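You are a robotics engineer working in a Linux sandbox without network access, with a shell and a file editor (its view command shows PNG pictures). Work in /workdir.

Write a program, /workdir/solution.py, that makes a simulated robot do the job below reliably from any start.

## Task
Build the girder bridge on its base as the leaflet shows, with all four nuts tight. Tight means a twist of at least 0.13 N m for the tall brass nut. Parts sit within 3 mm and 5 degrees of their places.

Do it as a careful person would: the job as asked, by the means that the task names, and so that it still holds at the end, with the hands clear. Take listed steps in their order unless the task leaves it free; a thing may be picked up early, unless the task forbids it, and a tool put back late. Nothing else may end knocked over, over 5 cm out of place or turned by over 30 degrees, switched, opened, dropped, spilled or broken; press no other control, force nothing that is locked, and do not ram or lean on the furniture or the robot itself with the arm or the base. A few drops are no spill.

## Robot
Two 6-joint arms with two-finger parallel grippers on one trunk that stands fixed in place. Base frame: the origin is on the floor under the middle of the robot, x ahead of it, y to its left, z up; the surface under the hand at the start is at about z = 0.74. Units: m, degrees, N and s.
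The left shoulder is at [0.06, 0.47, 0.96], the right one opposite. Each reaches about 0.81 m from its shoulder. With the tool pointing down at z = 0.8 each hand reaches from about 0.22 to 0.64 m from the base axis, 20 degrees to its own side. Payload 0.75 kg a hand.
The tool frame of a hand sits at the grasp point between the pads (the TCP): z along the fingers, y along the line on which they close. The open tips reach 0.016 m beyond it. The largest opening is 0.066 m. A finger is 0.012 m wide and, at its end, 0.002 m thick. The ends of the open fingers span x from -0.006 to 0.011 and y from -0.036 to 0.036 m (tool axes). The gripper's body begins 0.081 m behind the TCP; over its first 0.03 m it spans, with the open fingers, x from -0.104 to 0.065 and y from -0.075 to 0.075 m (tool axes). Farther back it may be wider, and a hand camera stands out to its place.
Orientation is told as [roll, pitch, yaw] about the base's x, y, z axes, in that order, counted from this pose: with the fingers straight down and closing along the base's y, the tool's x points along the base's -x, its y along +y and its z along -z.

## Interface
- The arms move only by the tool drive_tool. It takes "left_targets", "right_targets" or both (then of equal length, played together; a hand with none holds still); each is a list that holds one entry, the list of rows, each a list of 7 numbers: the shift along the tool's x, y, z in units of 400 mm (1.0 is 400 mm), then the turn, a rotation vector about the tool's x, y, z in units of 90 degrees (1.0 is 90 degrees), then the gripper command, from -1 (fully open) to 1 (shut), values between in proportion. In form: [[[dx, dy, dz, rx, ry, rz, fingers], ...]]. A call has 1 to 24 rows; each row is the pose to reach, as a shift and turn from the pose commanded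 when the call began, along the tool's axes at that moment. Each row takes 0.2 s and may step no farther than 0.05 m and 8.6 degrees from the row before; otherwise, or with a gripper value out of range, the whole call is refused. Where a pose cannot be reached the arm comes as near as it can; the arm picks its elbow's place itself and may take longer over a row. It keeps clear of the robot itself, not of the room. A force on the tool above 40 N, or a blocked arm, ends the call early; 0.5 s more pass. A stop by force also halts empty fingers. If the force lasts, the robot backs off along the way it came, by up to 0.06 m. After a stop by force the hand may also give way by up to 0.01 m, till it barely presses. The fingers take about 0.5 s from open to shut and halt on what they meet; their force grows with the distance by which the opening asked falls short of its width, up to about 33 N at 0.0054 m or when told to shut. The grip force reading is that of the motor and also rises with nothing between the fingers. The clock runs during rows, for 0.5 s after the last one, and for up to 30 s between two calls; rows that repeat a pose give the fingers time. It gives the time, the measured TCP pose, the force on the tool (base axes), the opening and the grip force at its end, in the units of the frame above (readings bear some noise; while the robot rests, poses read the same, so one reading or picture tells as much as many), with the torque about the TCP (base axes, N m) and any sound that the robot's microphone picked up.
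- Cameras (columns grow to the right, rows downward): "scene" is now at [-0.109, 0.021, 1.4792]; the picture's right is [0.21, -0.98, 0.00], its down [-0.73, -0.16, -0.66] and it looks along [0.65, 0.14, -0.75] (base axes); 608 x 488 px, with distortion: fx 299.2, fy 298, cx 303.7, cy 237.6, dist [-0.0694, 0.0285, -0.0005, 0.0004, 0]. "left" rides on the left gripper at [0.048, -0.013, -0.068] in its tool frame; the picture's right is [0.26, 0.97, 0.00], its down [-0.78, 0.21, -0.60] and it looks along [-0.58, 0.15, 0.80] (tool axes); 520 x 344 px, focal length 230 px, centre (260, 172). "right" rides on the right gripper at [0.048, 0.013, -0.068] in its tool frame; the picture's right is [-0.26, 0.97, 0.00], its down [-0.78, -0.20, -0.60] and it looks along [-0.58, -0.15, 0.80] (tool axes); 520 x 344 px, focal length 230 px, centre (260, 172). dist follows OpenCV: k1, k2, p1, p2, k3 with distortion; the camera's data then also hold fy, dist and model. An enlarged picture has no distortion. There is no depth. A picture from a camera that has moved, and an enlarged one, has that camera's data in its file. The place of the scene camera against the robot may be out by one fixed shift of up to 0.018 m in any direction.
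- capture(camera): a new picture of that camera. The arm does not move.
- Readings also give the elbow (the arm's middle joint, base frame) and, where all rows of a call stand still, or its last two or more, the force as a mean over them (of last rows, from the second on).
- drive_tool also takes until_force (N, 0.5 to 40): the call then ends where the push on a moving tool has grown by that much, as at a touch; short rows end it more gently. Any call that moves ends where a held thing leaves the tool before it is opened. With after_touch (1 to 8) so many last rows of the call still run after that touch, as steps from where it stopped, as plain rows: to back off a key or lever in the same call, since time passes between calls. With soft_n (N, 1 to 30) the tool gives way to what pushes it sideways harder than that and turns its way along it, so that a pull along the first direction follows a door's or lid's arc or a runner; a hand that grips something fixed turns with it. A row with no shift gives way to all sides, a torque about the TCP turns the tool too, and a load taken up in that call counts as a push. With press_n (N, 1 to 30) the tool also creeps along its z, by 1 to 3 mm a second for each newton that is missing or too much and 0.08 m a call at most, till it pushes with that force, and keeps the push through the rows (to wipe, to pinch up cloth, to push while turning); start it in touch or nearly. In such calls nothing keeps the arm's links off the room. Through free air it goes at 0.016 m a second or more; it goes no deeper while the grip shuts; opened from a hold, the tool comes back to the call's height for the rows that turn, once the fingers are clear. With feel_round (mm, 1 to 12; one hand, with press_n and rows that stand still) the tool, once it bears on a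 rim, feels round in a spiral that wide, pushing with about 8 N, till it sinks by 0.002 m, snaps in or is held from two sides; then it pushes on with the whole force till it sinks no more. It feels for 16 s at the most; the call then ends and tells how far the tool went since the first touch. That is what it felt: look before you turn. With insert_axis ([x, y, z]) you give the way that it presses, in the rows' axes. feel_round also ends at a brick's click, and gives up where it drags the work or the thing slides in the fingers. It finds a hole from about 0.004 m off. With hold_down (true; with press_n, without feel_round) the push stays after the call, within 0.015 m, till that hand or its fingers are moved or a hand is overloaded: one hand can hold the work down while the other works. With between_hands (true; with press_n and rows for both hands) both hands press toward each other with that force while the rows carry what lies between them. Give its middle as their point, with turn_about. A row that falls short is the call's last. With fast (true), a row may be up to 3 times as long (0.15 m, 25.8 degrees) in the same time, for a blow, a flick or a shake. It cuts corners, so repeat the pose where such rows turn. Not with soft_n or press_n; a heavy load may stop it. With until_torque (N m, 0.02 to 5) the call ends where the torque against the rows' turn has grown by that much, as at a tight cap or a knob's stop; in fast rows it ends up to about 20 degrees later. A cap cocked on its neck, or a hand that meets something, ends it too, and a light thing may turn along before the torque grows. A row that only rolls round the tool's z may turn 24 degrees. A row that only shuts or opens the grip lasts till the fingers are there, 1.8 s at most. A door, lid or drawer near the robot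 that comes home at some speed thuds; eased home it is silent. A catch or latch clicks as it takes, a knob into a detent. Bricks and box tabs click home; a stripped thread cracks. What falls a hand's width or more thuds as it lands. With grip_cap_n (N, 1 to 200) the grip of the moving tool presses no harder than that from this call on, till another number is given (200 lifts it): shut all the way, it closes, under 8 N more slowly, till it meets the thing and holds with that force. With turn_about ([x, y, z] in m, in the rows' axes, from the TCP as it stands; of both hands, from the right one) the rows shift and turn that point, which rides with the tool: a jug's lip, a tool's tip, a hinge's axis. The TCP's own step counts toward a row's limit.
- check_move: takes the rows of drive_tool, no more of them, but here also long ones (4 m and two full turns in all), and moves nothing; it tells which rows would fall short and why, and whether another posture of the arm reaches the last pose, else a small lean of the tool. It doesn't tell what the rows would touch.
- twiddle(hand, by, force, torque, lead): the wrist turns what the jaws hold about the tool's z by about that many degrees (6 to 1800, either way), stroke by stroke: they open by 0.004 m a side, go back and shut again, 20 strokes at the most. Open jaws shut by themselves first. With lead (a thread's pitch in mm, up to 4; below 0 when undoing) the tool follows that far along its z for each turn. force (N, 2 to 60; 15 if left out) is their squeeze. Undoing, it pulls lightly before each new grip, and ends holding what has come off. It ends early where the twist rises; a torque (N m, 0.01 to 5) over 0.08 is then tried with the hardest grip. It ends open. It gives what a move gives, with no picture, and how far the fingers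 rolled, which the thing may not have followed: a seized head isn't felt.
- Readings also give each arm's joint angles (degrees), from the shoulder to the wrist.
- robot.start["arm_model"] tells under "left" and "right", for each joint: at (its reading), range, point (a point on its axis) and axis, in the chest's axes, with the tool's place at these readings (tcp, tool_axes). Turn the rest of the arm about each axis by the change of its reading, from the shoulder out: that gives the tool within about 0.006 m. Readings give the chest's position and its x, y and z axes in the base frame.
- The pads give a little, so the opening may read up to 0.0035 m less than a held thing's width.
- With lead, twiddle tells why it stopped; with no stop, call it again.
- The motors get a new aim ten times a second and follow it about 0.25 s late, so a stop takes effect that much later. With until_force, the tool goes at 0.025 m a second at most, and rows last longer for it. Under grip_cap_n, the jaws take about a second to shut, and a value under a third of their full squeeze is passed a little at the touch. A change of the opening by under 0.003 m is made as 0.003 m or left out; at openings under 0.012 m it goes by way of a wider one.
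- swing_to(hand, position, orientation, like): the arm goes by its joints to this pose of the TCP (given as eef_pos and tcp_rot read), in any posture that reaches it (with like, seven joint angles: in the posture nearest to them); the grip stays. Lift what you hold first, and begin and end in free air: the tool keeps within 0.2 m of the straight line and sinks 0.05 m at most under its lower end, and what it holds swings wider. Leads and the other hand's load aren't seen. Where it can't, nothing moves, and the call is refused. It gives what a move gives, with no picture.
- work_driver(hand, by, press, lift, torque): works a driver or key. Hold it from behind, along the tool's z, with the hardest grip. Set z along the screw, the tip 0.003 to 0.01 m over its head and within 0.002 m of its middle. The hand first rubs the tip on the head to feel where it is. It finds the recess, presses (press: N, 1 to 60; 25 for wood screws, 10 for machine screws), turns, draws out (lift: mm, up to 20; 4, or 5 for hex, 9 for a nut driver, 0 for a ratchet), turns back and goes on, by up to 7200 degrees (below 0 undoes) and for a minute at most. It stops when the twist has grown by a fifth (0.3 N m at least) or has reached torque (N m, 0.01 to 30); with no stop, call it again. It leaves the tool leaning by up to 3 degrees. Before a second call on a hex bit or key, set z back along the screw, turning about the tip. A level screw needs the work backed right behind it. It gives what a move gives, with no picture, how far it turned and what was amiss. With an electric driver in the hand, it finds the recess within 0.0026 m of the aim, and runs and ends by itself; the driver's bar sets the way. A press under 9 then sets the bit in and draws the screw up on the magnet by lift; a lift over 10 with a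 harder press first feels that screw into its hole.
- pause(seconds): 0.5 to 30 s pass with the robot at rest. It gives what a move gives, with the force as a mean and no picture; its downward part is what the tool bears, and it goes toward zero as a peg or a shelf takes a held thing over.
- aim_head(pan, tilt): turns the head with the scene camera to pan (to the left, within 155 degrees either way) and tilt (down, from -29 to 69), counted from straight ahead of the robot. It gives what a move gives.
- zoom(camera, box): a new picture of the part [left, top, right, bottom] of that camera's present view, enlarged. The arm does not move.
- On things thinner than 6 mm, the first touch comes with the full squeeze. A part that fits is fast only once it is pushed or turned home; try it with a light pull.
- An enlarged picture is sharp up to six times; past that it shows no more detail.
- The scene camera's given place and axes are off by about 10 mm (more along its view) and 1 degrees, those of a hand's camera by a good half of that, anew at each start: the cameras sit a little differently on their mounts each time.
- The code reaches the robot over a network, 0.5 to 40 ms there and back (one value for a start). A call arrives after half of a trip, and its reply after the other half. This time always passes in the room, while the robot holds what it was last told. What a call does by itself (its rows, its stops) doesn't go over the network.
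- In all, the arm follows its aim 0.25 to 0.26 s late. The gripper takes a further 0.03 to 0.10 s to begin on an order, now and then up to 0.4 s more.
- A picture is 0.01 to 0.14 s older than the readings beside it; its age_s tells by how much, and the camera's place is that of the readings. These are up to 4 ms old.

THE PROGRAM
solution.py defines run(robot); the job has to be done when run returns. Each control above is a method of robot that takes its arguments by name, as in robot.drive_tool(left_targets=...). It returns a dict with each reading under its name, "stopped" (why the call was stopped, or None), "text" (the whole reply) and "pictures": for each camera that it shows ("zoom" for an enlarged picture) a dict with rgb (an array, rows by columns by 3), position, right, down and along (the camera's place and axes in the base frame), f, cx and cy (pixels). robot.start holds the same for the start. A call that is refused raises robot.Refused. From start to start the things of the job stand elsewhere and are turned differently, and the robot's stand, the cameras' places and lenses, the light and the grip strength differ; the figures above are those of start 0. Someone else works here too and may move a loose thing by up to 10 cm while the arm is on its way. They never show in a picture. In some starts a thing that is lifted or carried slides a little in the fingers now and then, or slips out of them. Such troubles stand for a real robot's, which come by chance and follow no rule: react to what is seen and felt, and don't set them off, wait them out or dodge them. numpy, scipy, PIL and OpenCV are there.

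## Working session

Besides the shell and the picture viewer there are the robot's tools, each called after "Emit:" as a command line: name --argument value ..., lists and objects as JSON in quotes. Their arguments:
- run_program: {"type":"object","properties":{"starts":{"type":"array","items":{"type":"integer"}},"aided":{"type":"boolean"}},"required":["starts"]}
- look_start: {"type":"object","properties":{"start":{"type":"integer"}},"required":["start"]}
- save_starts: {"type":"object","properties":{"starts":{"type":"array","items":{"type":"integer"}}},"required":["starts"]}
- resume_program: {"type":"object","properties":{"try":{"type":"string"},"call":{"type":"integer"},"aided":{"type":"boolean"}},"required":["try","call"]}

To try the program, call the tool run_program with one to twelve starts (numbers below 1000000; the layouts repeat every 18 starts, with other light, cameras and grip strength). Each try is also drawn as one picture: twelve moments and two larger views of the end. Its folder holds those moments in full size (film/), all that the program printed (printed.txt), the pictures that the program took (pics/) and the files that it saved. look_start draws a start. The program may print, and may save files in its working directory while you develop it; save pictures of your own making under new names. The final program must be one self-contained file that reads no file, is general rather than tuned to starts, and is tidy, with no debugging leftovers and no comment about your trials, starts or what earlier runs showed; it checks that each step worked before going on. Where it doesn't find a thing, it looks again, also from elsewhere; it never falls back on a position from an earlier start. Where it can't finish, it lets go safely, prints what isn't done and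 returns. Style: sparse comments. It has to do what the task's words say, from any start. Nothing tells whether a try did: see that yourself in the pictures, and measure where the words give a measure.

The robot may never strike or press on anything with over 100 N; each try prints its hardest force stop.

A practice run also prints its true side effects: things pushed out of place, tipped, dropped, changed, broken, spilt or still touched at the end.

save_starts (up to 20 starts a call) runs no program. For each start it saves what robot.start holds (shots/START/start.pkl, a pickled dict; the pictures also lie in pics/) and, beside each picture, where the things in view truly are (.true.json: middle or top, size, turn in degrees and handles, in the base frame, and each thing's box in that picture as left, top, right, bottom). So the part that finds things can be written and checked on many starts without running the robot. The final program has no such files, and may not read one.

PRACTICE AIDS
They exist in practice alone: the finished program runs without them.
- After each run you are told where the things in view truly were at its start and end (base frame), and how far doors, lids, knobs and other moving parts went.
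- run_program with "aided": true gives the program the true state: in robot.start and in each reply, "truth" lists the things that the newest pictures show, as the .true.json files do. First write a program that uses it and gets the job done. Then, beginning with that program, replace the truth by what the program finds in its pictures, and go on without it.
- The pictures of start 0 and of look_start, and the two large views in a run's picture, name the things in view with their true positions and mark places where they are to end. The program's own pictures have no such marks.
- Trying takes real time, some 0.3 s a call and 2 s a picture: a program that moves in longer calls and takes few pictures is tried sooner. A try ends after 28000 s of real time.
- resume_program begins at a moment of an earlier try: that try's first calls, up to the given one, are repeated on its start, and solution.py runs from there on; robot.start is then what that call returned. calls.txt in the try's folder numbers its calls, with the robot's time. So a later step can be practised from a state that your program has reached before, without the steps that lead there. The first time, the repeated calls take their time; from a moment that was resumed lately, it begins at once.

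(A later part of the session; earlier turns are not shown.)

```bash
cd /workdir; cat src/g_hands.py
```

```text
# ---------------------------------------------------------------- taking a part, and putting it where it goes

PADS = pose(p=PAD)
HAND_SIGMA = sigma(1.3, 0.25)
# where to look for a part in the fingers: its pivot (degrees) and its slide along the tool's x and z (mm)
SLIPS = [(0, 0, 0)] + [(pivot, x, z) for pivot in (0, -12, 12, -25, 25, -40, 40) for x, z in ((0, 0), (0, 5), (-4, 0), (4, 0)) if pivot == 0 or x == 0]
SWIVELS = pose(Rot.from_rotvec(np.array(list(product(range(-54, 55, 6), range(-78, 79, 6), range(-54, 55, 6)))) * DEG).as_matrix())


def holes_miss(kind, at, goal):
    """How far a part's holes are, sideways, from where the goal has them; how far above; and the part's tilt."""
    d = apply(inv(goal) @ at, kind.holes) - kind.holes
    return np.linalg.norm(d[:, :2], axis=1).max(), d[:, 2].max(), np.arccos(min(goal[:3, 2] @ at[:3, 2], 1))


def squared(grip):
    """A held part's pose, turned about its own axis till its y lies along the closing line."""
    return grip @ flat(0, 0, 0, np.arctan2(-grip[1, 0], grip[1, 1]))


def surroundings(kind, at, margin):
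    return apply(at, box(*zip(kind.shape.low - margin, kind.shape.high + margin)))


class Hands:
    def __init__(self, room, scene):
        self.room, self.scene = room, scene

    def built(self, but=None):
        """The base and its seated parts, as bodies to fit."""
        bodies = {part: (part.kind.shape, ['base', part.seat]) for part in self.room.seated() if part is not but}
        return {self.room.base: (BASE.shape, ['base']), **bodies}

    def locate(self, arm, part, search=(10, 7, 5, 3, 2, 1)):
        """Measures a loose part from the hand; if it is perched on something, from the head too."""
        kind, middle = part.kind, pose(p=part.middle())
        points, posture = surroundings(kind, part.at, (search[0] + 3) * MM), inv(middle) @ part.at
        pic = arm.look(points)
        views = [(pic, [pic.cam])] + ([(self.scene.look(points), [self.scene.cam])] if part.perched else [])
        twist = 0.01 if kind.round and part.at[2, 2] > 0.9 else 10
        spread = sigma(5, (6, 6, twist)) if part.perched else sigma((10, 10, 1.2), (0.2, 0.2, twist))
        fits = [fit(views, {part: (kind.shape, ['part', posture])}, arm.screens() + self.room.screens([part]),
                    {'part': middle @ flat(0, 0, 0, turn * DEG)}, {'part': spread}, search) for turn in ((0, -20, 20) if kind is NUT and search[0] > 5 else (0,))]
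        poses, _, seen, _ = max(fits, key=lambda f: f.merit)
        log('locate', kind.name, seen[part], offset(inv(middle) @ poses['part']))  #DEV
        if seen[part] < 0.6:
            self.room.forget(part)
            raise Trouble(f'the {kind.name} is not where it was')
        part.at = (poses['part'] if part.perched else flat(*poses['part'][:3, 3], heading(poses['part']))) @ posture

    def grasp(self, move):
        """Shuts the fingers on the part; False if it stands so differently that the grip has to be chosen anew."""
        arm, part, kind = move.arm, move.part, move.part.kind
        grip, width = kind.grips[move.grip], kind.widths[move.grip]
        part.at = planned = move.pick.at
        if part.seat is not None:
            part.seat = inv(self.room.base.at) @ planned
        skin = apply(planned, kind.shape.skin)
        top = skin[np.linalg.norm((skin - apply(planned @ grip, PAD))[:, :2], axis=1) < 0.05, 2].max()
        rise = top + 8 * MM - place(gripper(move.pick.opening), planned @ grip)[:, 2].min()
        slope = way_out(planned @ grip)
        aslant = rise * np.linalg.norm(slope[:2]) > 2 * MM
        above = pose(p=(rise + 8 * MM) * slope) if aslant else up(rise)
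        arm.travel(arm.joints(up(0.012) @ above @ part.at @ grip), move.pick.opening)
        arm.bias = LAG
        for attempt in range(7):
            arm.stroke(above @ part.at @ grip)
            if part.seat is None:
                self.locate(arm, part, (10, 7, 5, 3, 2, 1) if attempt == 0 else (5, 3, 2, 1))
            elif attempt % 3 == 0:
                self.sight(arm, kind, part.at)
            change = offset(inv(planned) @ part.at)
            if np.linalg.norm(change[:3]) > 0.012 or np.linalg.norm(change[3:]) > 8 * DEG:
                return False
            miss = offset(inv(above @ part.at @ grip @ PADS) @ arm.tool() @ PADS)
            aside = np.linalg.norm((apply(arm.tool(), PAD) - apply(above @ part.at @ grip, PAD))[:2])
            log(' align', aside * 1e3, miss, arm.q[2] / DEG)  #DEV
            if aside < (1.2 + 0.25 * attempt) * MM and np.linalg.norm(miss[3:]) < 2 * DEG:
                break
            arm.learn(attempt)
        else:
            raise Trouble(f'the {arm.name} hand does not settle over the {kind.name}')
        if aslant:
            arm.slant(part.at @ grip, slope, 4 * MM)
        arm.sink((part.at @ grip)[2, 3], 4 * MM, 3 * MM)
        miss = offset(inv(part.at @ grip @ PADS) @ arm.tool() @ PADS)
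        log(' down', aslant, miss, (arm.tool() - part.at @ grip)[:3, 3] * 1e3)  #DEV
        if arm.tool()[2, 3] - (part.at @ grip)[2, 3] > 3.5 * MM:
            raise Trouble(f'the fingers do not get down round the {kind.name}')
        found = arm.set_fingers(0)
        log(' width', found * 1e3, width * 1e3, arm.reply[arm.name + '_grasp_force'])  #DEV
        if not -4.5 * MM < found - width < 3 * MM:
            arm.set_fingers(move.pick.opening)
            if kind is NUT and part.seat is not None and found < 7 * MM:
                part.seat = None
                self.room.forget(part)
            raise Trouble(f'the fingers shut on {found * 1000:.0f} mm, which is no {kind.name}')
        slide = inv(grip @ PADS) @ inv(part.at) @ arm.tool() @ PADS
        arm.grip = inv(grip @ PADS @ pose(spin(1, offset(slide)[4]), slide[:3, 3] * (1, 0, 1)) @ inv(PADS))
        if kind is NUT and arm.grip[1, 1] > 0.9:  # the pads turn its flats their way
            arm.grip = squared(arm.grip)
        return True

    def lift(self, arm, part):
        arm.held, arm.span = part, arm.width()
        part.seat = part.near = None
        part.hidden = part.perched = part.snug = False
        arm.shift(0.025, 4 * MM)
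        self.inspect(arm)

    def views(self, arm, kind, at, more=None):
        """A part from the head and from the hand, whose pose may be off by a little ('hand')."""
        arm.trim()
        points = surroundings(kind, at, 10 * MM)
        pictures = [self.scene.look(points if more is None else np.vstack([points, more])), arm.look(points)] + ([] if more is None else [arm.look()])
        return [(pic, [arm.tool(), 'hand', arm.mount] if n else [self.scene.cam]) for n, pic in enumerate(pictures)]

    def sight(self, arm, kind, at):
        """Measures where the base stands, and the hand against it; gives the views and the doubt about the hand."""
        room, bodies = self.room, self.built()
        views = self.views(arm, kind, at, surroundings(BASE, room.base.at, 5 * MM))
        best = (-1, None, None)
        for search in ((4, 3, 2, 1, 0.6), (10, 7, 5, 3, 2, 1, 0.6), (25, 18, 12, 8, 6, 4, 3, 2, 1, 0.6)):
            poses, spread, seen, _ = fit(views, bodies, arm.screens() + room.screens(bodies), {'base': room.base.at, 'hand': np.eye(4)},
                                      {'base': sigma((search[0], search[0], 0.01), (0.01, 0.01, search[0] / 3)), 'hand': HAND_SIGMA}, search)
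            if seen[None] > best[0] + 0.05:
                best = seen[None], poses, spread['hand']
            if best[0] > 0.65:
                break
        share, poses, doubt = best
        log(' base', search[0], share, offset(inv(room.base.at) @ poses['base']), 'hand', offset(poses['hand']))  #DEV
        if share < 0.45:
            raise Trouble('the base is not where it was')
        room.set_base(poses['base'])
        arm.trim(poses['hand'])
        return [views[0], (views[1][0], [arm.tool(), 'hand', arm.mount])], doubt + np.diag(sigma(0.2, 0.05) ** 2)

    def swivels(self, arm, views):
        """The turns about the pads with which the held part covers most of its colour."""
        kind, skin = arm.held.kind, arm.held.kind.shape.skin
        P = apply(arm.tool() @ PADS @ SWIVELS @ inv(PADS) @ arm.grip, skin[::len(skin) // 120 + 1])
        cover = sum(sample(cv2.blur(pic.likeness(kind.colour), (9, 9)), pic.project(apply(inv(chain({'hand': np.eye(4)}, links)), P))).mean(1)
                    for pic, links in views)
        return SWIVELS[np.argsort(-cover)[:16]]

    def inspect(self, arm, with_base=False):
        """Measures how the part sits in the fingers."""
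        part, kind = arm.held, arm.held.kind
        views, doubt = self.sight(arm, kind, part.at) if with_base else (self.views(arm, kind, part.at), HAND_SIGMA)
        bodies = {part: (kind.shape, [arm.tool(), 'hand', PADS, 'slip', inv(PADS) @ arm.grip])}
        screens = arm.screens() + self.room.screens([part])

        def attempt(slip, swivel, search):
            return fit(views, bodies, screens, {'slip': slip, 'hand': np.eye(4)}, {'slip': sigma((3, 0.6, 3), swivel), 'hand': doubt}, search)

        fits = []
        for pivot, x, z in SLIPS:
            fits.append(attempt(pose(spin(1, pivot * DEG), (x * MM, 0, z * MM)), (1.5, 8, 2), (5, 3, 2, 1, 0.6) if fits else (3, 2, 1.5, 1, 0.6)))
            if fits[0].share[part] > 0.8 and np.linalg.norm(offset(fits[0].poses['slip']) / sigma(3, 5)) < 1:
                break
        best = max(fits, key=lambda f: f.merit + (f is fits[0]) * (6 + 0.08 * abs(f.merit)))
        if best.share[part] < 0.65 and kind.shape.radius > 0.04:
            swivelled = [attempt(slip, 8, (10, 7, 5, 3, 2, 1, 0.6)) for slip in self.swivels(arm, views)]
            best = max([best] + [f for f in swivelled if f.share[part] > best.share[part] + 0.15], key=lambda f: f.merit)
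        poses, share = best.poses, best.share[part]
        log(' inspect', len(fits) - 1, share, best.merit, offset(poses['slip']), 'hand', offset(poses['hand']), arm.width() * 1e3)  #DEV
        if share < 0.5 and best.merit < 0:
            raise Trouble(f'the {kind.name} is not to be seen in the fingers')
        arm.move_stand(poses['hand'])
        arm.grip = PADS @ poses['slip'] @ inv(PADS) @ arm.grip
        if kind.round:  # a turn about its own axis cannot be seen
            arm.grip = squared(arm.grip)
        part.at = arm.tool() @ arm.grip

    def release(self, arm, opening, rise):
        arm.held = None
        arm.set_fingers(opening)
        arm.shift(rise, 6 * MM)

    def set_down(self, move, blindly=False):
        arm, part, goal = move.arm, move.part, move.put.at
        skin = part.kind.shape.skin
        arm.travel(arm.joints(up(0.022) @ goal @ inv(arm.grip)))
        arm.bias = LAG
        for attempt in range(4):
            arm.stroke(up(0.01) @ goal @ inv(arm.grip))
            if not blindly:
                self.inspect(arm)
            if np.abs(apply(part.at - goal, skin)[:, :2]).max() < 4 * MM and (part.at @ inv(goal))[2, 2] > np.cos(1.5 * DEG):
                break
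            arm.learn(attempt)
        pads = apply(inv(arm.grip), PAD)
        touch = arm.tool()[2, 3] - apply(part.at, skin)[:, 2].min() + apply(goal, skin)[:, 2].min()
        level = arm.tool()[2, 3] - apply(part.at - goal, pads)[2]
        arm.sink(min(touch - 0.5 * MM, level + 2 * MM), 3 * MM)
        left = arm.tool()[2, 3] - touch
        log(' set down', left * 1e3, offset(inv(goal) @ part.at))  #DEV
        if left > 5 * MM and not blindly:
            raise Trouble(f'the {part.kind.name} does not get down to the table')
        rests = flat(*(part.at - goal)[:2, 3], 0) @ goal
        self.release(arm, move.put.opening, 0.03)
        part.at = rests
        self.locate(arm, part)

    def line_up(self, arm, seat, height):
        """Hovers with the held part's holes exactly over their pins; gives the holes' height."""
        kind, base = arm.held.kind, self.room.base
        for attempt in range(12):
            arm.stroke(up(height) @ base.at @ seat @ inv(arm.grip))
            for looked in (False, True):
                if looked:
                    self.inspect(arm, True)
                aside, above, tilt = holes_miss(kind, arm.tool() @ arm.grip, base.at @ seat)
                good = aside < (0.9 + 0.1 * attempt) * MM and tilt < (0.9 + 0.1 * attempt) * DEG and abs(above - height) < 4 * MM
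                log(' over', looked, aside * 1e3, (above - height) * 1e3, tilt / DEG, (apply(inv(base.at @ seat) @ arm.tool() @ arm.grip, kind.holes) - kind.holes)[:, :2].ravel() * 1e3, np.round(arm.bias / DEG, 1).tolist(), arm.q[2] / DEG)  #DEV
                if not good and attempt % 4 < 3:
                    break
            if good:
                return above
            arm.learn(attempt)
        raise Trouble(f'the {arm.name} hand does not settle over the pins')

    def approach(self, move):
        """Brings the held part over its seat; gives the seat, turned as the part is, and how far above it the pins' tips are."""
        arm, base = move.arm, self.room.base
        seat, depth = inv(move.base) @ move.put.at, entry(move.part.kind, move.seat)
        arm.travel(arm.joints(up(depth + HOVER + 0.012) @ base.at @ seat @ inv(arm.grip)))
        arm.drive([arm.aim])
        self.inspect(arm, True)
        arm.bias = LAG
        return seat, depth

    def seat(self, move):
        """Threads the held part on its pins, lowers it and lets go."""
        arm, part, kind = move.arm, move.part, move.part.kind
        seat, depth = self.approach(move)
        for _ in range(5):
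            above = self.line_up(arm, seat, depth + HOVER)
            goals = sorted({max(depth - 0.011, move.put.drop), move.put.drop}, reverse=True)
            for goal in goals:
                height = arm.tool()[2, 3] - above + goal
                for radius in (3.5 * MM, 2.5 * MM):
                    left = arm.sink(height, 7 * MM, 2 * MM if above > depth else 4 * MM)
                    log(' sink', left * 1e3, (arm.tool()[2, 3] - arm.target[2, 3]) * 1e3, arm.reply[arm.name + '_ft_force'])  #DEV
                    if left < 3 * MM:
                        break
                    arm.stir(radius, (len(kind.holes) - 1) * DEG)
                self.inspect(arm, True)
                aside, above, tilt = holes_miss(kind, part.at, self.room.base.at @ seat)
                log(' in', aside * 1e3, (above - depth) * 1e3, above * 1e3, tilt / DEG)  #DEV
                if aside > 5.5 * MM or above > depth - 5 * MM or tilt > 5 * DEG:
                    break
            else:
                self.release(arm, move.put.opening, 0.03)
                part.at = self.room.base.at @ move.seat
                return self.check(arm, part, move.seat)
            arm.shift(arm.tool()[2, 3] - arm.target[2, 3] + depth + HOVER + 0.005 - above, 4 * MM)
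        raise Trouble(f'the {kind.name} does not go over its pins')

    def check(self, arm, part, seat):
        """Measures a part that should be in a seat, or a nut on its rod; if it is not, it counts as loose."""
        room, kind = self.room, part.kind
        second_look, expected = part.near is not None, inv(room.base.at) @ part.at
        part.seat = part.near = None
        views, doubt = self.sight(arm, kind, part.at)
        spread = sigma((1, 1, 1.5), (2, 2, 15)) if kind is NUT else sigma((1.5, 1.5, 5), (3, 3, 0.01 if kind.round else 2))
        fits = [fit(views, {part: (kind.seated_shape, [room.base.at, 'part'])}, arm.screens() + room.screens([part]),
                    {'part': expected @ flat(0, 0, 0, turn * DEG), 'hand': np.eye(4)}, {'part': spread, 'hand': doubt}, (6, 4, 3, 2, 1, 0.6))
                for turn in ((0, -20, 20) if kind is NUT else (0,))]
        poses, _, seen, _ = max(fits, key=lambda f: f.merit)
        log(' check', seen[part], offset(inv(seat) @ poses['part']))  #DEV
        if seen[part] < 0.55:
            room.forget(part)
            raise Trouble(f'the {kind.name} is not to be seen in its place')
        aside, above, tilt = holes_miss(kind, poses['part'], seat)
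        part.at = room.base.at @ poses['part']
        limits = (2.5 * MM, 11 * MM, 6 * DEG) if kind is NUT else (4 * MM, 3.2 * MM, 3.5 * DEG)
        part.hidden = part.perched = np.any(np.greater((aside, above, tilt), limits)) or above < -5 * MM
        if part.perched:
            part.near = None if second_look else seat
            raise Trouble(f'the {kind.name} does not sit right')
        part.seat = flat(*seat[:2, 3], poses['part'][2, 3], heading(poses['part'])) if kind is NUT else seat
        part.at = room.base.at @ part.seat

    def drag(self, move):
        """Slides the base to a new place by a seated part."""
        arm, part = move.arm, move.part
        if self.grasp(move):
            origin = arm.tool()
            self.slide(arm, origin, move.put.at @ inv(move.pick.at) @ origin)
            self.release(arm, move.pick.opening, 0.03)
            self.check(arm, part, part.seat)

    def slide(self, arm, origin, goal):
        """Takes the base along with the tool, which has hold of it at `origin`."""
        arm.haul(goal)
        at = arm.tool() @ inv(origin) @ self.room.base.at
        self.room.set_base(flat(*at[:2, 3], TABLE, heading(at)))

    def push(self, arm, touch, goal):
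        """Pushes the base to a new place with the open fingertips; `touch` is the tool's pose on the base."""
        base = self.room.base
        back = flat(*-0.012 * touch[:2, 2] / np.linalg.norm(touch[:2, 2]), 0) @ touch
        arm.travel(arm.joints(up(0.025) @ base.at @ back), OPEN)
        arm.drive([arm.aim])
        self.sight(arm, BASE, base.at)
        arm.bias = LAG
        for attempt in range(5):
            arm.stroke(up(0.006) @ base.at @ back)
            if np.linalg.norm((arm.tool() - arm.target)[:3, 3]) < 2.5 * MM:
                break
            arm.learn(attempt)
        arm.sink((base.at @ back)[2, 3], 3 * MM)
        self.slide(arm, base.at @ touch, goal @ touch)
        arm.glide(up(0.01) @ base.at @ back)
        arm.shift(0.02, 5 * MM)
        self.sight(arm, BASE, base.at)

    def wound_back(self, arm, at, grip):
        """The one of a nut's six like poses from which the wrist has the longest stroke."""
        q = arm.joints(at @ NUT.turns @ grip)
        return at @ NUT.turns[np.where(np.abs(q[:, 5]) < 154 * DEG, arm.room_to_roll(q), 0).argmax()]

    def start_nut(self, move):
        """Sets the held nut on its rod and gives it its first turn."""
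        arm, nut = move.arm, move.part
        move.put.at = self.wound_back(arm, move.put.at, inv(arm.grip))
        seat, depth = self.approach(move)
        for _ in range(5):
            above = self.line_up(arm, seat, depth + HOVER)
            arm.sink(arm.tool()[2, 3] - above + depth - 6 * MM, 3 * MM)
            self.inspect(arm, True)
            aside, above, tilt = holes_miss(NUT, nut.at, self.room.base.at @ seat)
            log(' in', aside * 1e3, (above - depth) * 1e3, above * 1e3, tilt / DEG)  #DEV
            if aside < 2.2 * MM and above < depth - 1.2 * MM and tilt < 4 * DEG:
                nut.seat, arm.held = seat @ up(above), None
                return self.twist(arm, nut)
            arm.shift(arm.tool()[2, 3] - arm.target[2, 3] + depth + HOVER + 0.005 - above, 4 * MM)
        raise Trouble('the nut does not sit on its rod')

    def turn_nut(self, arm, nut):
        grip = TIGHTENING if nut.snug else TURNING
        hold = Hold(0, self.wound_back(arm, nut.at, NUT.grips[grip]), 0.021, 0)
        if self.grasp(Move(arm, nut, grip, hold, hold)):
            self.twist(arm, nut)

    def twist(self, arm, nut):
        """One stroke of the wrist, till the torque rises over its friction: by a little or, on a snug nut, till it prises the fingers apart."""
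        before, width, rises, height, snug = arm.q[5], arm.width(), [0.0], nut.clearance(), nut.snug
        enough, stroke = (0.24, 70 * DEG) if snug else (0.1, np.inf)
        while arm.room_to_roll(arm.aim) > 2 * DEG and abs(arm.q[5] - before) < stroke:
            torque = arm.roll(min((5 if snug or max(rises[-2:]) > 0.065 else 18) * DEG, arm.room_to_roll(arm.aim)))
            if height > 3 * MM or not arm.idle_torques:
                arm.idle_torques.append(torque)
            rises.append(torque - np.median(arm.idle_torques))
            nut.snug = np.mean(rises[-2:]) > enough or abs(arm.width() - width) > 0.65 * MM
            if nut.snug:
                break
        turned = abs(arm.q[5] - before)
        log(' twist', height * 1e3, turned / DEG, snug, np.median(arm.idle_torques), (arm.width() - width) * 1e3, np.round(np.array(rises[-9:]) * 100).astype(int))  #DEV
        seat = nut.seat @ flat(0, 0, -min(turned / (2 * np.pi) * THREAD, max(height, 0)), -turned)
        arm.relax()
        self.release(arm, 0.019, 0.02)
        nut.at = self.room.base.at @ seat
        self.check(arm, nut, flat(*seat[:2, 3], NUT.seats[0][2, 3]))
        nut.tightenings = min(nut.tightenings + snug, 4)  # a reading that comes again and again needs less margin
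        nut.tight = snug and nut.snug and max(rises) > 0.2 - 0.015 * nut.tightenings and nut.clearance() < (1.2 + 0.3 * nut.tightenings) * MM

    def let_go(self, arm):
        """Frees fingers that are shut on nothing, or on something that stays where it is."""
        if arm.opening == 0 and not arm.held:
            arm.relax()
            self.release(arm, arm.width() + 8 * MM, 0.02)
```

```bash
cd /workdir; cat seg.sh; for s in 73 74 76 77 79 80 81 82 83 85 88 89; do echo "== $s"; grep -n "TROUBLE\|DROP" runs/047_start$s/log.txt | cut -c1-200; done
```

```text
#!/bin/bash
# seg.sh RUN FROM TO [regex]
awk -v a=$2 -v b=$3 '{ if (match($0,/^\[[0-9]+ /)) n=substr($0,2,RLENGTH-2)+0; if (n>=a && n<=b) print }' /workdir/runs/$1/log.txt | grep -E "${4:-.}" | sed -E 's/ +/ /g' | cut -c1-${W:-170}
== 73
529:[857 1087s o298] DROP nut [ 498.7 -289.3  898.7]
531:[858 1089s o298] TROUBLE the nut has slipped out of the fingers dropper.py", line 16, in drive
== 74
180:[344 443s o84] TROUBLE the girder is not where it was ridge.py", line 1781, in grasp
595:[1082 1483s o374] DROP nut [364.2  33.  892.4]
597:[1083 1485s o374] TROUBLE the nut has slipped out of the fingers dropper.py", line 16, in drive
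== 76
441:[721 956s o220] DROP nut [ 470.6 -207.5  899.3]
443:[722 958s o220] TROUBLE the nut has slipped out of the fingers dropper.py", line 16, in drive
504:[857 1132s o265] TROUBLE the right arm was stopped: out of reach dropper.py", line 17, in drive
== 77
501:[845 1103s o318] DROP nut [ 538.4 -155.9  891.6]
503:[846 1106s o318] TROUBLE the nut has slipped out of the fingers dropper.py", line 16, in drive
== 79
628:[1095 1452s o415] DROP nut [ 501.  -240.2  898.3]
630:[1096 1454s o415] TROUBLE the nut has slipped out of the fingers dropper.py", line 16, in drive
== 80
44:[134 184s o17] TROUBLE the pier has slipped out of the fingers ridge.py", line 1061, in drive
95:[218 278s o49] TROUBLE the fingers do not get down round the pier ridge.py", line 2222, in carry
508:[828 1036s o255] DROP nut [ 448.4 -178.4  890.3]
510:[829 1038s o255] TROUBLE the nut has slipped out of the fingers dropper.py", line 16, in drive
== 81
260:[457 606s o345] TROUBLE the deck does not go over its pins ridge.py", line 2229, in carry
275:[484 644s o478] TROUBLE the deck is not where it was ge.py", line 1915, in set_down
445:[754 988s o595] DROP tie [495.6 177.6 898.5]
447:[755 990s o595] TROUBLE the tie has slipped out of the fingers dropper.py", line 16, in drive
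631:[1135 1483s o723] TROUBLE the nut does not get down to the table ridge.py", line 2225, in carry
836:[1724 2259s o866] TROUBLE the nut is not to be seen in its place ridge.py", line 2077, in twist
== 82
110:[235 300s o49] TROUBLE the fingers do not get down round the pier ridge.py", line 2222, in carry
552:[947 1243s o398] DROP nut [356.9 154.4 905.4]
554:[948 1246s o398] TROUBLE the nut has slipped out of the fingers dropper.py", line 16, in drive
619:[1118 1462s o519] TROUBLE no nut is to be found ridge.py", line 2240, in fetch
627:[1177 1536s o600] TROUBLE no nut is to be found ridge.py", line 2240, in fetch
635:[1236 1609s o683] TROUBLE no nut is to be found ridge.py", line 2240, in fetch
643:[1295 1682s o764] TROUBLE no nut is to be found ridge.py", line 2240, in fetch
657:[1350 1751s o848] TROUBLE the nut is not where it was ridge.py", line 1781, in grasp
663:[1396 1805s o911] TROUBLE no nut is to be found ridge.py", line 2240, in fetch
671:[1455 1878s o996] TROUBLE no nut is to be found ridge.py", line 2240, in fetch
679:[1514 1952s o1079] TROUBLE no nut is to be found ridge.py", line 2240, in fetch
687:[1573 2026s o1162] TROUBLE no nut is to be found ridge.py", line 2240, in fetch
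695:[1632 2099s o1245] TROUBLE no nut is to be found ridge.py", line 2240, in fetch
703:[1691 2173s o1327] TROUBLE no nut is to be found ridge.py", line 2240, in fetch
711:[1750 2247s o1406] TROUBLE no nut is to be found ridge.py", line 2240, in fetch
== 83
593:[1070 1418s o345] DROP nut [589.6 200.7 874.2]
595:[1071 1419s o345] TROUBLE the nut has slipped out of the fingers dropper.py", line 16, in drive
== 85
435:[736 910s o224] DROP nut [ 526.5 -129.8  849.3]
437:[737 912s o224] TROUBLE the nut has slipped out of the fingers dropper.py", line 16, in drive
549:[1046 1317s o337] TROUBLE the right arm was stopped: out of reach dropper.py", line 17, in drive
== 88
64:[164 213s o32] TROUBLE the pier is not where it was ridge.py", line 1781, in grasp
180:[361 460s o113] TROUBLE the girder is not where it was ridge.py", line 1781, in grasp
521:[866 1204s o398] DROP nut [561.5 200.5 896.2]
523:[867 1205s o398] TROUBLE the nut has slipped out of the fingers dropper.py", line 16, in drive
== 89
60:[156 206s o26] TROUBLE the pier is not where it was ridge.py", line 1781, in grasp
476:[856 1078s o285] DROP nut [ 407.5 -176.5  904.5]
478:[857 1081s o285] TROUBLE the nut has slipped out of the fingers dropper.py", line 16, in drive
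762:[1720 2198s o492] TROUBLE the nut does not sit right ridge.py", line 2077, in twist
```

```bash
cd /workdir; ./seg.sh 047_start81 390 530 | head -90
```

```text
[390 511s o96] width 50.30 50.80 27.30
[393 513s o129] inspect 16 0.62 416.50 [-0.6 0.2 0.4 0.4 -0.4 -0.6] hand [ 0.6 -0.1 -0.1 -0. 0. -0. ] 50.30
[398 520s o130] base 4 0.91 [-0. 0.1 0. -0. -0. 0.1] hand [ 1.2 -1. -1.3 -0. -0. -0.3]
[398 520s o147] inspect 16 0.67 394.50 [ 0.2 0. 0.1 0. -0. -0. ] hand [-0.4 0.5 1.3 0. -0.2 0.1] 50.30
[399 526s o147] over False 3.07 -3.78 0.74 [-2.9 0.5 -2.9 -1.1] [0.2, -0.5, -0.2, 0.0, -0.2, -0.2] 37.76
[400 530s o147] over False 1.41 -0.63 0.03 [0.3 1.1 0.3 1.4] [0.3, -0.9, 0.0, 0.3, -0.4, -0.5] 38.65
[401 534s o147] over False 0.38 0.35 0.15 [-0.2 -0.3 -0.2 -0.1] [0.2, -0.8, -0.3, 0.3, -0.2, -0.5] 38.32
[404 534s o148] base 4 0.89 [-0.1 -0. 0. -0. 0. 0. ] hand [ 0.3 -0.9 0.5 -0.2 -0. -0.2]
[404 534s o165] inspect 16 0.66 417.00 [ 0. -0. -0.2 0.2 -0.3 0. ] hand [ 0.2 0.1 -0.1 0. -0. 0. ] 50.30
[404 534s o165] over True 0.69 -0.64 0.09 [-0.1 -0.7 -0.1 -0.6] [0.2, -0.8, -0.3, 0.3, -0.2, -0.5] 37.84
[406 539s o165] sink 0.42 3.72 [1.0, 1.4, 3.8]
[409 539s o166] base 4 0.78 [ 0. 0.1 0. -0. -0. -0. ] hand [-0. -0.7 1. -0.1 0.2 -0.2]
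[409 539s o183] inspect 16 0.69 393.50 [ 0.2 0. -0.1 0.3 4.9 -0.1] hand [ 0.4 0.2 0.1 0. -0.1 0. ] 50.30
[409 539s o183] in 1.68 -0.60 8.40 4.82
[411 546s o183] over False 0.50 1.39 0.25 [-0.4 -0. -0.4 -0.3] [0.2, -0.8, -0.3, 0.3, -0.2, -0.5] 45.53
[414 546s o184] base 4 0.91 [-0. -0.1 0. -0. 0. 0. ] hand [-0.2 -1. 1.2 -0.1 0.1 -0.1]
[414 546s o201] inspect 16 0.68 391.00 [ 0.2 -0. 0. -0.1 0.7 0.2] hand [ 0.5 0.1 -0.1 0. -0.1 0. ] 50.30
[414 546s o201] over True 1.59 2.13 0.68 [-0.6 -0.4 -0.6 -1.5] [0.2, -0.8, -0.3, 0.3, -0.2, -0.5] 45.25
[415 552s o201] over False 1.21 0.59 0.11 [ 0.3 -0.4 0.3 1.2] [0.3, -0.6, -0.6, 0.4, 0.0, -0.5] 46.09
[416 556s o201] over False 1.89 -2.37 0.29 [-0.9 1.6 -0.9 1.2] [0.3, -0.6, -0.4, 0.3, -0.1, -0.3] 47.00
[417 560s o201] over False 0.78 -1.04 0.26 [-0.2 0.7 -0.2 0.2] [0.3, -0.6, -0.6, 0.3, -0.0, -0.4] 47.44
[420 560s o202] base 4 0.90 [-0. 0. 0. -0. 0. 0.] hand [-0.3 -0.8 1.2 -0.1 0.2 -0.1]
[420 560s o219] inspect 16 0.67 390.00 [ 0. -0. -0. 0.1 -0.1 -0. ] hand [ 0.5 0.1 -0.2 0. -0.1 0. ] 50.30
[420 560s o219] over True 1.09 -1.17 0.23 [-0.1 1.1 -0.1 0.3] [0.3, -0.6, -0.6, 0.3, -0.0, -0.4] 47.06
[422 565s o219] sink -0.61 3.31 [-2.5, -0.6, 4.4]
[425 565s o220] base 4 0.77 [ 0. 0. 0. -0. -0. -0.1] hand [ 0.4 -1.1 0.8 -0.2 0.1 -0.2]
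[425 565s o237] inspect 16 0.71 422.50 [ 0.3 0. 0. 0.3 5.8 -0.2] hand [ 0.3 0.2 0.1 0.1 -0.1 0.1] 50.50
[425 565s o237] in 0.60 -0.46 8.54 5.44
[427 572s o237] over False 0.81 -0.79 0.17 [-0.8 0.3 -0.8 0.1] [0.3, -0.6, -0.6, 0.3, -0.0, -0.4] 52.42
[430 572s o238] base 4 0.92 [-0. -0. 0. -0. 0. 0.1] hand [-0.1 -1. 1.2 -0.2 0. -0.1]
[430 572s o255] inspect 16 0.68 415.00 [ 0.1 0. -0.1 -0.1 0. 0.1] hand [ 0.4 0. -0.3 0. -0. -0. ] 50.50
[430 572s o255] over True 0.52 -0.87 0.33 [-0.3 0.4 -0.3 -0.4] [0.3, -0.6, -0.6, 0.3, -0.0, -0.4] 52.16
[432 576s o255] sink 0.31 3.78 [1.0, 0.3, 3.2]
[435 576s o256] base 4 0.87 [ 0.1 0. 0. -0. 0. -0.1] hand [-0.4 -0.8 1.3 -0. 0.2 -0.1]
[435 576s o273] inspect 16 0.73 424.50 [ 0.4 0. 0.3 -0.1 5.2 -0.4] hand [ 0.3 0.1 -0.1 0.1 -0.1 0. ] 50.50
[435 576s o273] in 1.80 -0.24 8.76 5.31
[437 583s o273] over False 0.96 0.58 0.14 [ 0.4 -0.9 0.4 -0.5] [0.3, -0.6, -0.6, 0.3, -0.0, -0.4] 57.14
[438 588s o273] over False 0.24 0.07 0.09 [-0.1 -0.1 -0.1 -0.2] [0.2, -0.7, -0.3, 0.5, -0.2, -0.4] 57.50
[441 588s o274] base 4 0.91 [-0. -0. 0. -0. 0. 0.1] hand [-0.3 -0.9 0.9 -0.1 0.1 -0.1]
[441 588s o291] inspect 16 0.66 377.50 [ 0.1 -0. -0. -0.1 0.2 0. ] hand [ 0.4 0.2 -0.2 0.1 -0.1 0. ] 50.30
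[441 588s o291] over True 0.75 0.47 0.26 [-0.7 0.1 -0.7 -0.2] [0.2, -0.7, -0.3, 0.5, -0.2, -0.4] 57.57
[443 592s o291] sink -2.01 2.09 [-3.8, -1.9, 3.4]
[446 592s o292] base 4 0.85 [ 0.1 0. 0. -0. -0. -0.1] hand [-0.2 -0.7 1.4 -0. -0.1 -0.1]
[446 592s o309] inspect 16 0.73 400.00 [ 0.5 0.1 0.4 -0.3 6.7 -0.2] hand [ 0.3 0. -0.3 0. 0. -0. ] 50.30
[446 592s o309] in 1.80 -0.32 8.68 6.83
[448 599s o309] over False 0.51 -0.89 0.15 [ 0.4 -0.2 0.4 0.3] [0.2, -0.7, -0.3, 0.5, -0.2, -0.4] 63.37
[451 599s o310] base 4 0.92 [-0.1 -0. 0. -0. 0. 0.1] hand [-0.2 -0.8 1.6 -0.2 -0. -0.1]
[451 599s o327] inspect 16 0.68 351.50 [ 0. -0. -0.1 -0. -0.1 0. ] hand [ 0.5 0.2 -0.7 0.1 -0.1 -0. ] 50.30
[451 599s o327] over True 0.31 -0.72 0.18 [ 0.1 -0.3 0. 0. ] [0.2, -0.7, -0.3, 0.5, -0.2, -0.4] 63.30
[453 604s o327] sink 0.60 3.15 [3.6, 1.2, 3.5]
[456 604s o328] base 4 0.89 [ 0.1 0. 0. -0. -0. -0.1] hand [ 0.1 -1.1 1.4 -0.2 -0.1 -0.1]
[456 604s o345] inspect 16 0.70 353.50 [ 0.4 0. 0.4 -0.1 5.1 0.2] hand [ 0.2 0.1 -0.1 0. -0. 0. ] 50.30
[456 604s o345] in 1.29 -0.80 8.20 4.79
[457 606s o345] TROUBLE the deck does not go over its pins ridge.py", line 2229, in carry
[457 606s o345] CHECKPOINT cpu 43.46
[466 611s o345] unmoved truss 0.84 [-0. 0. -0.]
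[466 611s o345] unmoved tie 0.81 [ 0.1 0. -0.1]
[466 611s o345] unmoved tie 0.82 [-0. 0.1 -0.1]
[466 611s o345] unmoved nut 0.75 [ 0. -0. -0.]
[466 611s o345] found nut 1.59 [642.4 -39.9 740. ] 1.00
[466 611s o345] survey [541.3 -73. ] -88.79 missing [0, 0, 0, 0, 0, 0]
[466 611s o345] put away [ 430. -160. 740.] 1.00 2.94
[470 622s o378] inspect 16 0.56 158.50 [ 0.3 0. 0.4 -0.2 3.5 -0.1] hand [ 0.5 -0.1 -0.6 0.1 -0. -0. ] 50.30
[473 626s o411] inspect 16 0.54 161.50 [ 0.1 -1.3 0.6 -0. 3. 0.1] hand [ 1.1 0.9 -0.9 0. 0.1 -0.1] 50.30
[476 631s o444] inspect 16 0.52 146.00 [ 0.5 -0.2 0.5 0.5 3.3 0. ] hand [ 1.1 0.5 -0.8 -0.1 0.1 -0.1] 50.50
[479 636s o477] inspect 16 0.57 156.00 [-0.2 0. 0.5 -0.3 2.7 0.6] hand [ 1.3 1.2 -1.3 0. 0.1 -0.2] 50.30
[481 640s o477] set down -1.28 [ 2.7 -2.3 5. 0.1 1.8 0. ]
[484 644s o478] locate deck 0.46 [-0.5 6.8 1.3 -0.1 -0. -2. ]
[484 644s o478] TROUBLE the deck is not where it was ge.py", line 1915, in set_down
[484 644s o478] CHECKPOINT cpu 53.16
[493 649s o478] unmoved truss 0.84 [ 0. 0. -0.]
[493 649s o478] unmoved tie 0.85 [ 0.1 0. -0.1]
[493 649s o478] unmoved tie 0.81 [ 0. 0. -0.1]
[493 649s o478] unmoved nut 0.75 [-0. -0. -0.]
[493 649s o478] on pins deck 0.00 -276.00 [-0.1 0.1 1.3 0.3 0. 0. ]
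[493 649s o478] found deck 1.58 [ 438.7 -221.4 740. ] 1.00
[493 649s o478] found nut 1.59 [642.4 -39.9 740. ] 1.00
[493 649s o478] survey [541.3 -73. ] -88.78 missing [0, 0, 0, 0, 0, 0]
[493 649s o478] CHECKPOINT cpu 56.72
[504 667s o516] anyhow deck 0.93 2164.50 [2181 2171 2165 2132 1271 1263 1209 1177] [ 431.6 -219.8 756.9] [-0.08, -0.0, 1.0]
[513 675s o516] unmoved truss 0.84 [ 0. -0. -0.]
[513 675s o516] unmoved tie 0.81 [ 0. -0. -0.1]
[513 675s o516] unmoved nut 0.75 [ 0. 0. -0.]
[513 675s o516] found nut 1.68 [642.5 -39.7 740. ] 1.00
[513 675s o516] survey [541.3 -73. ] -88.78 missing [0, 0, 0, 0, 0, 0]
[513 675s o516] CHECKPOINT cpu 63.01
[525 699s o533] anyhow nut 0.99 214.00 [218 217 216 216 215 214 214 212] [642.6 -39.8 745.5] [0.01, -0.0, 1.0]
```

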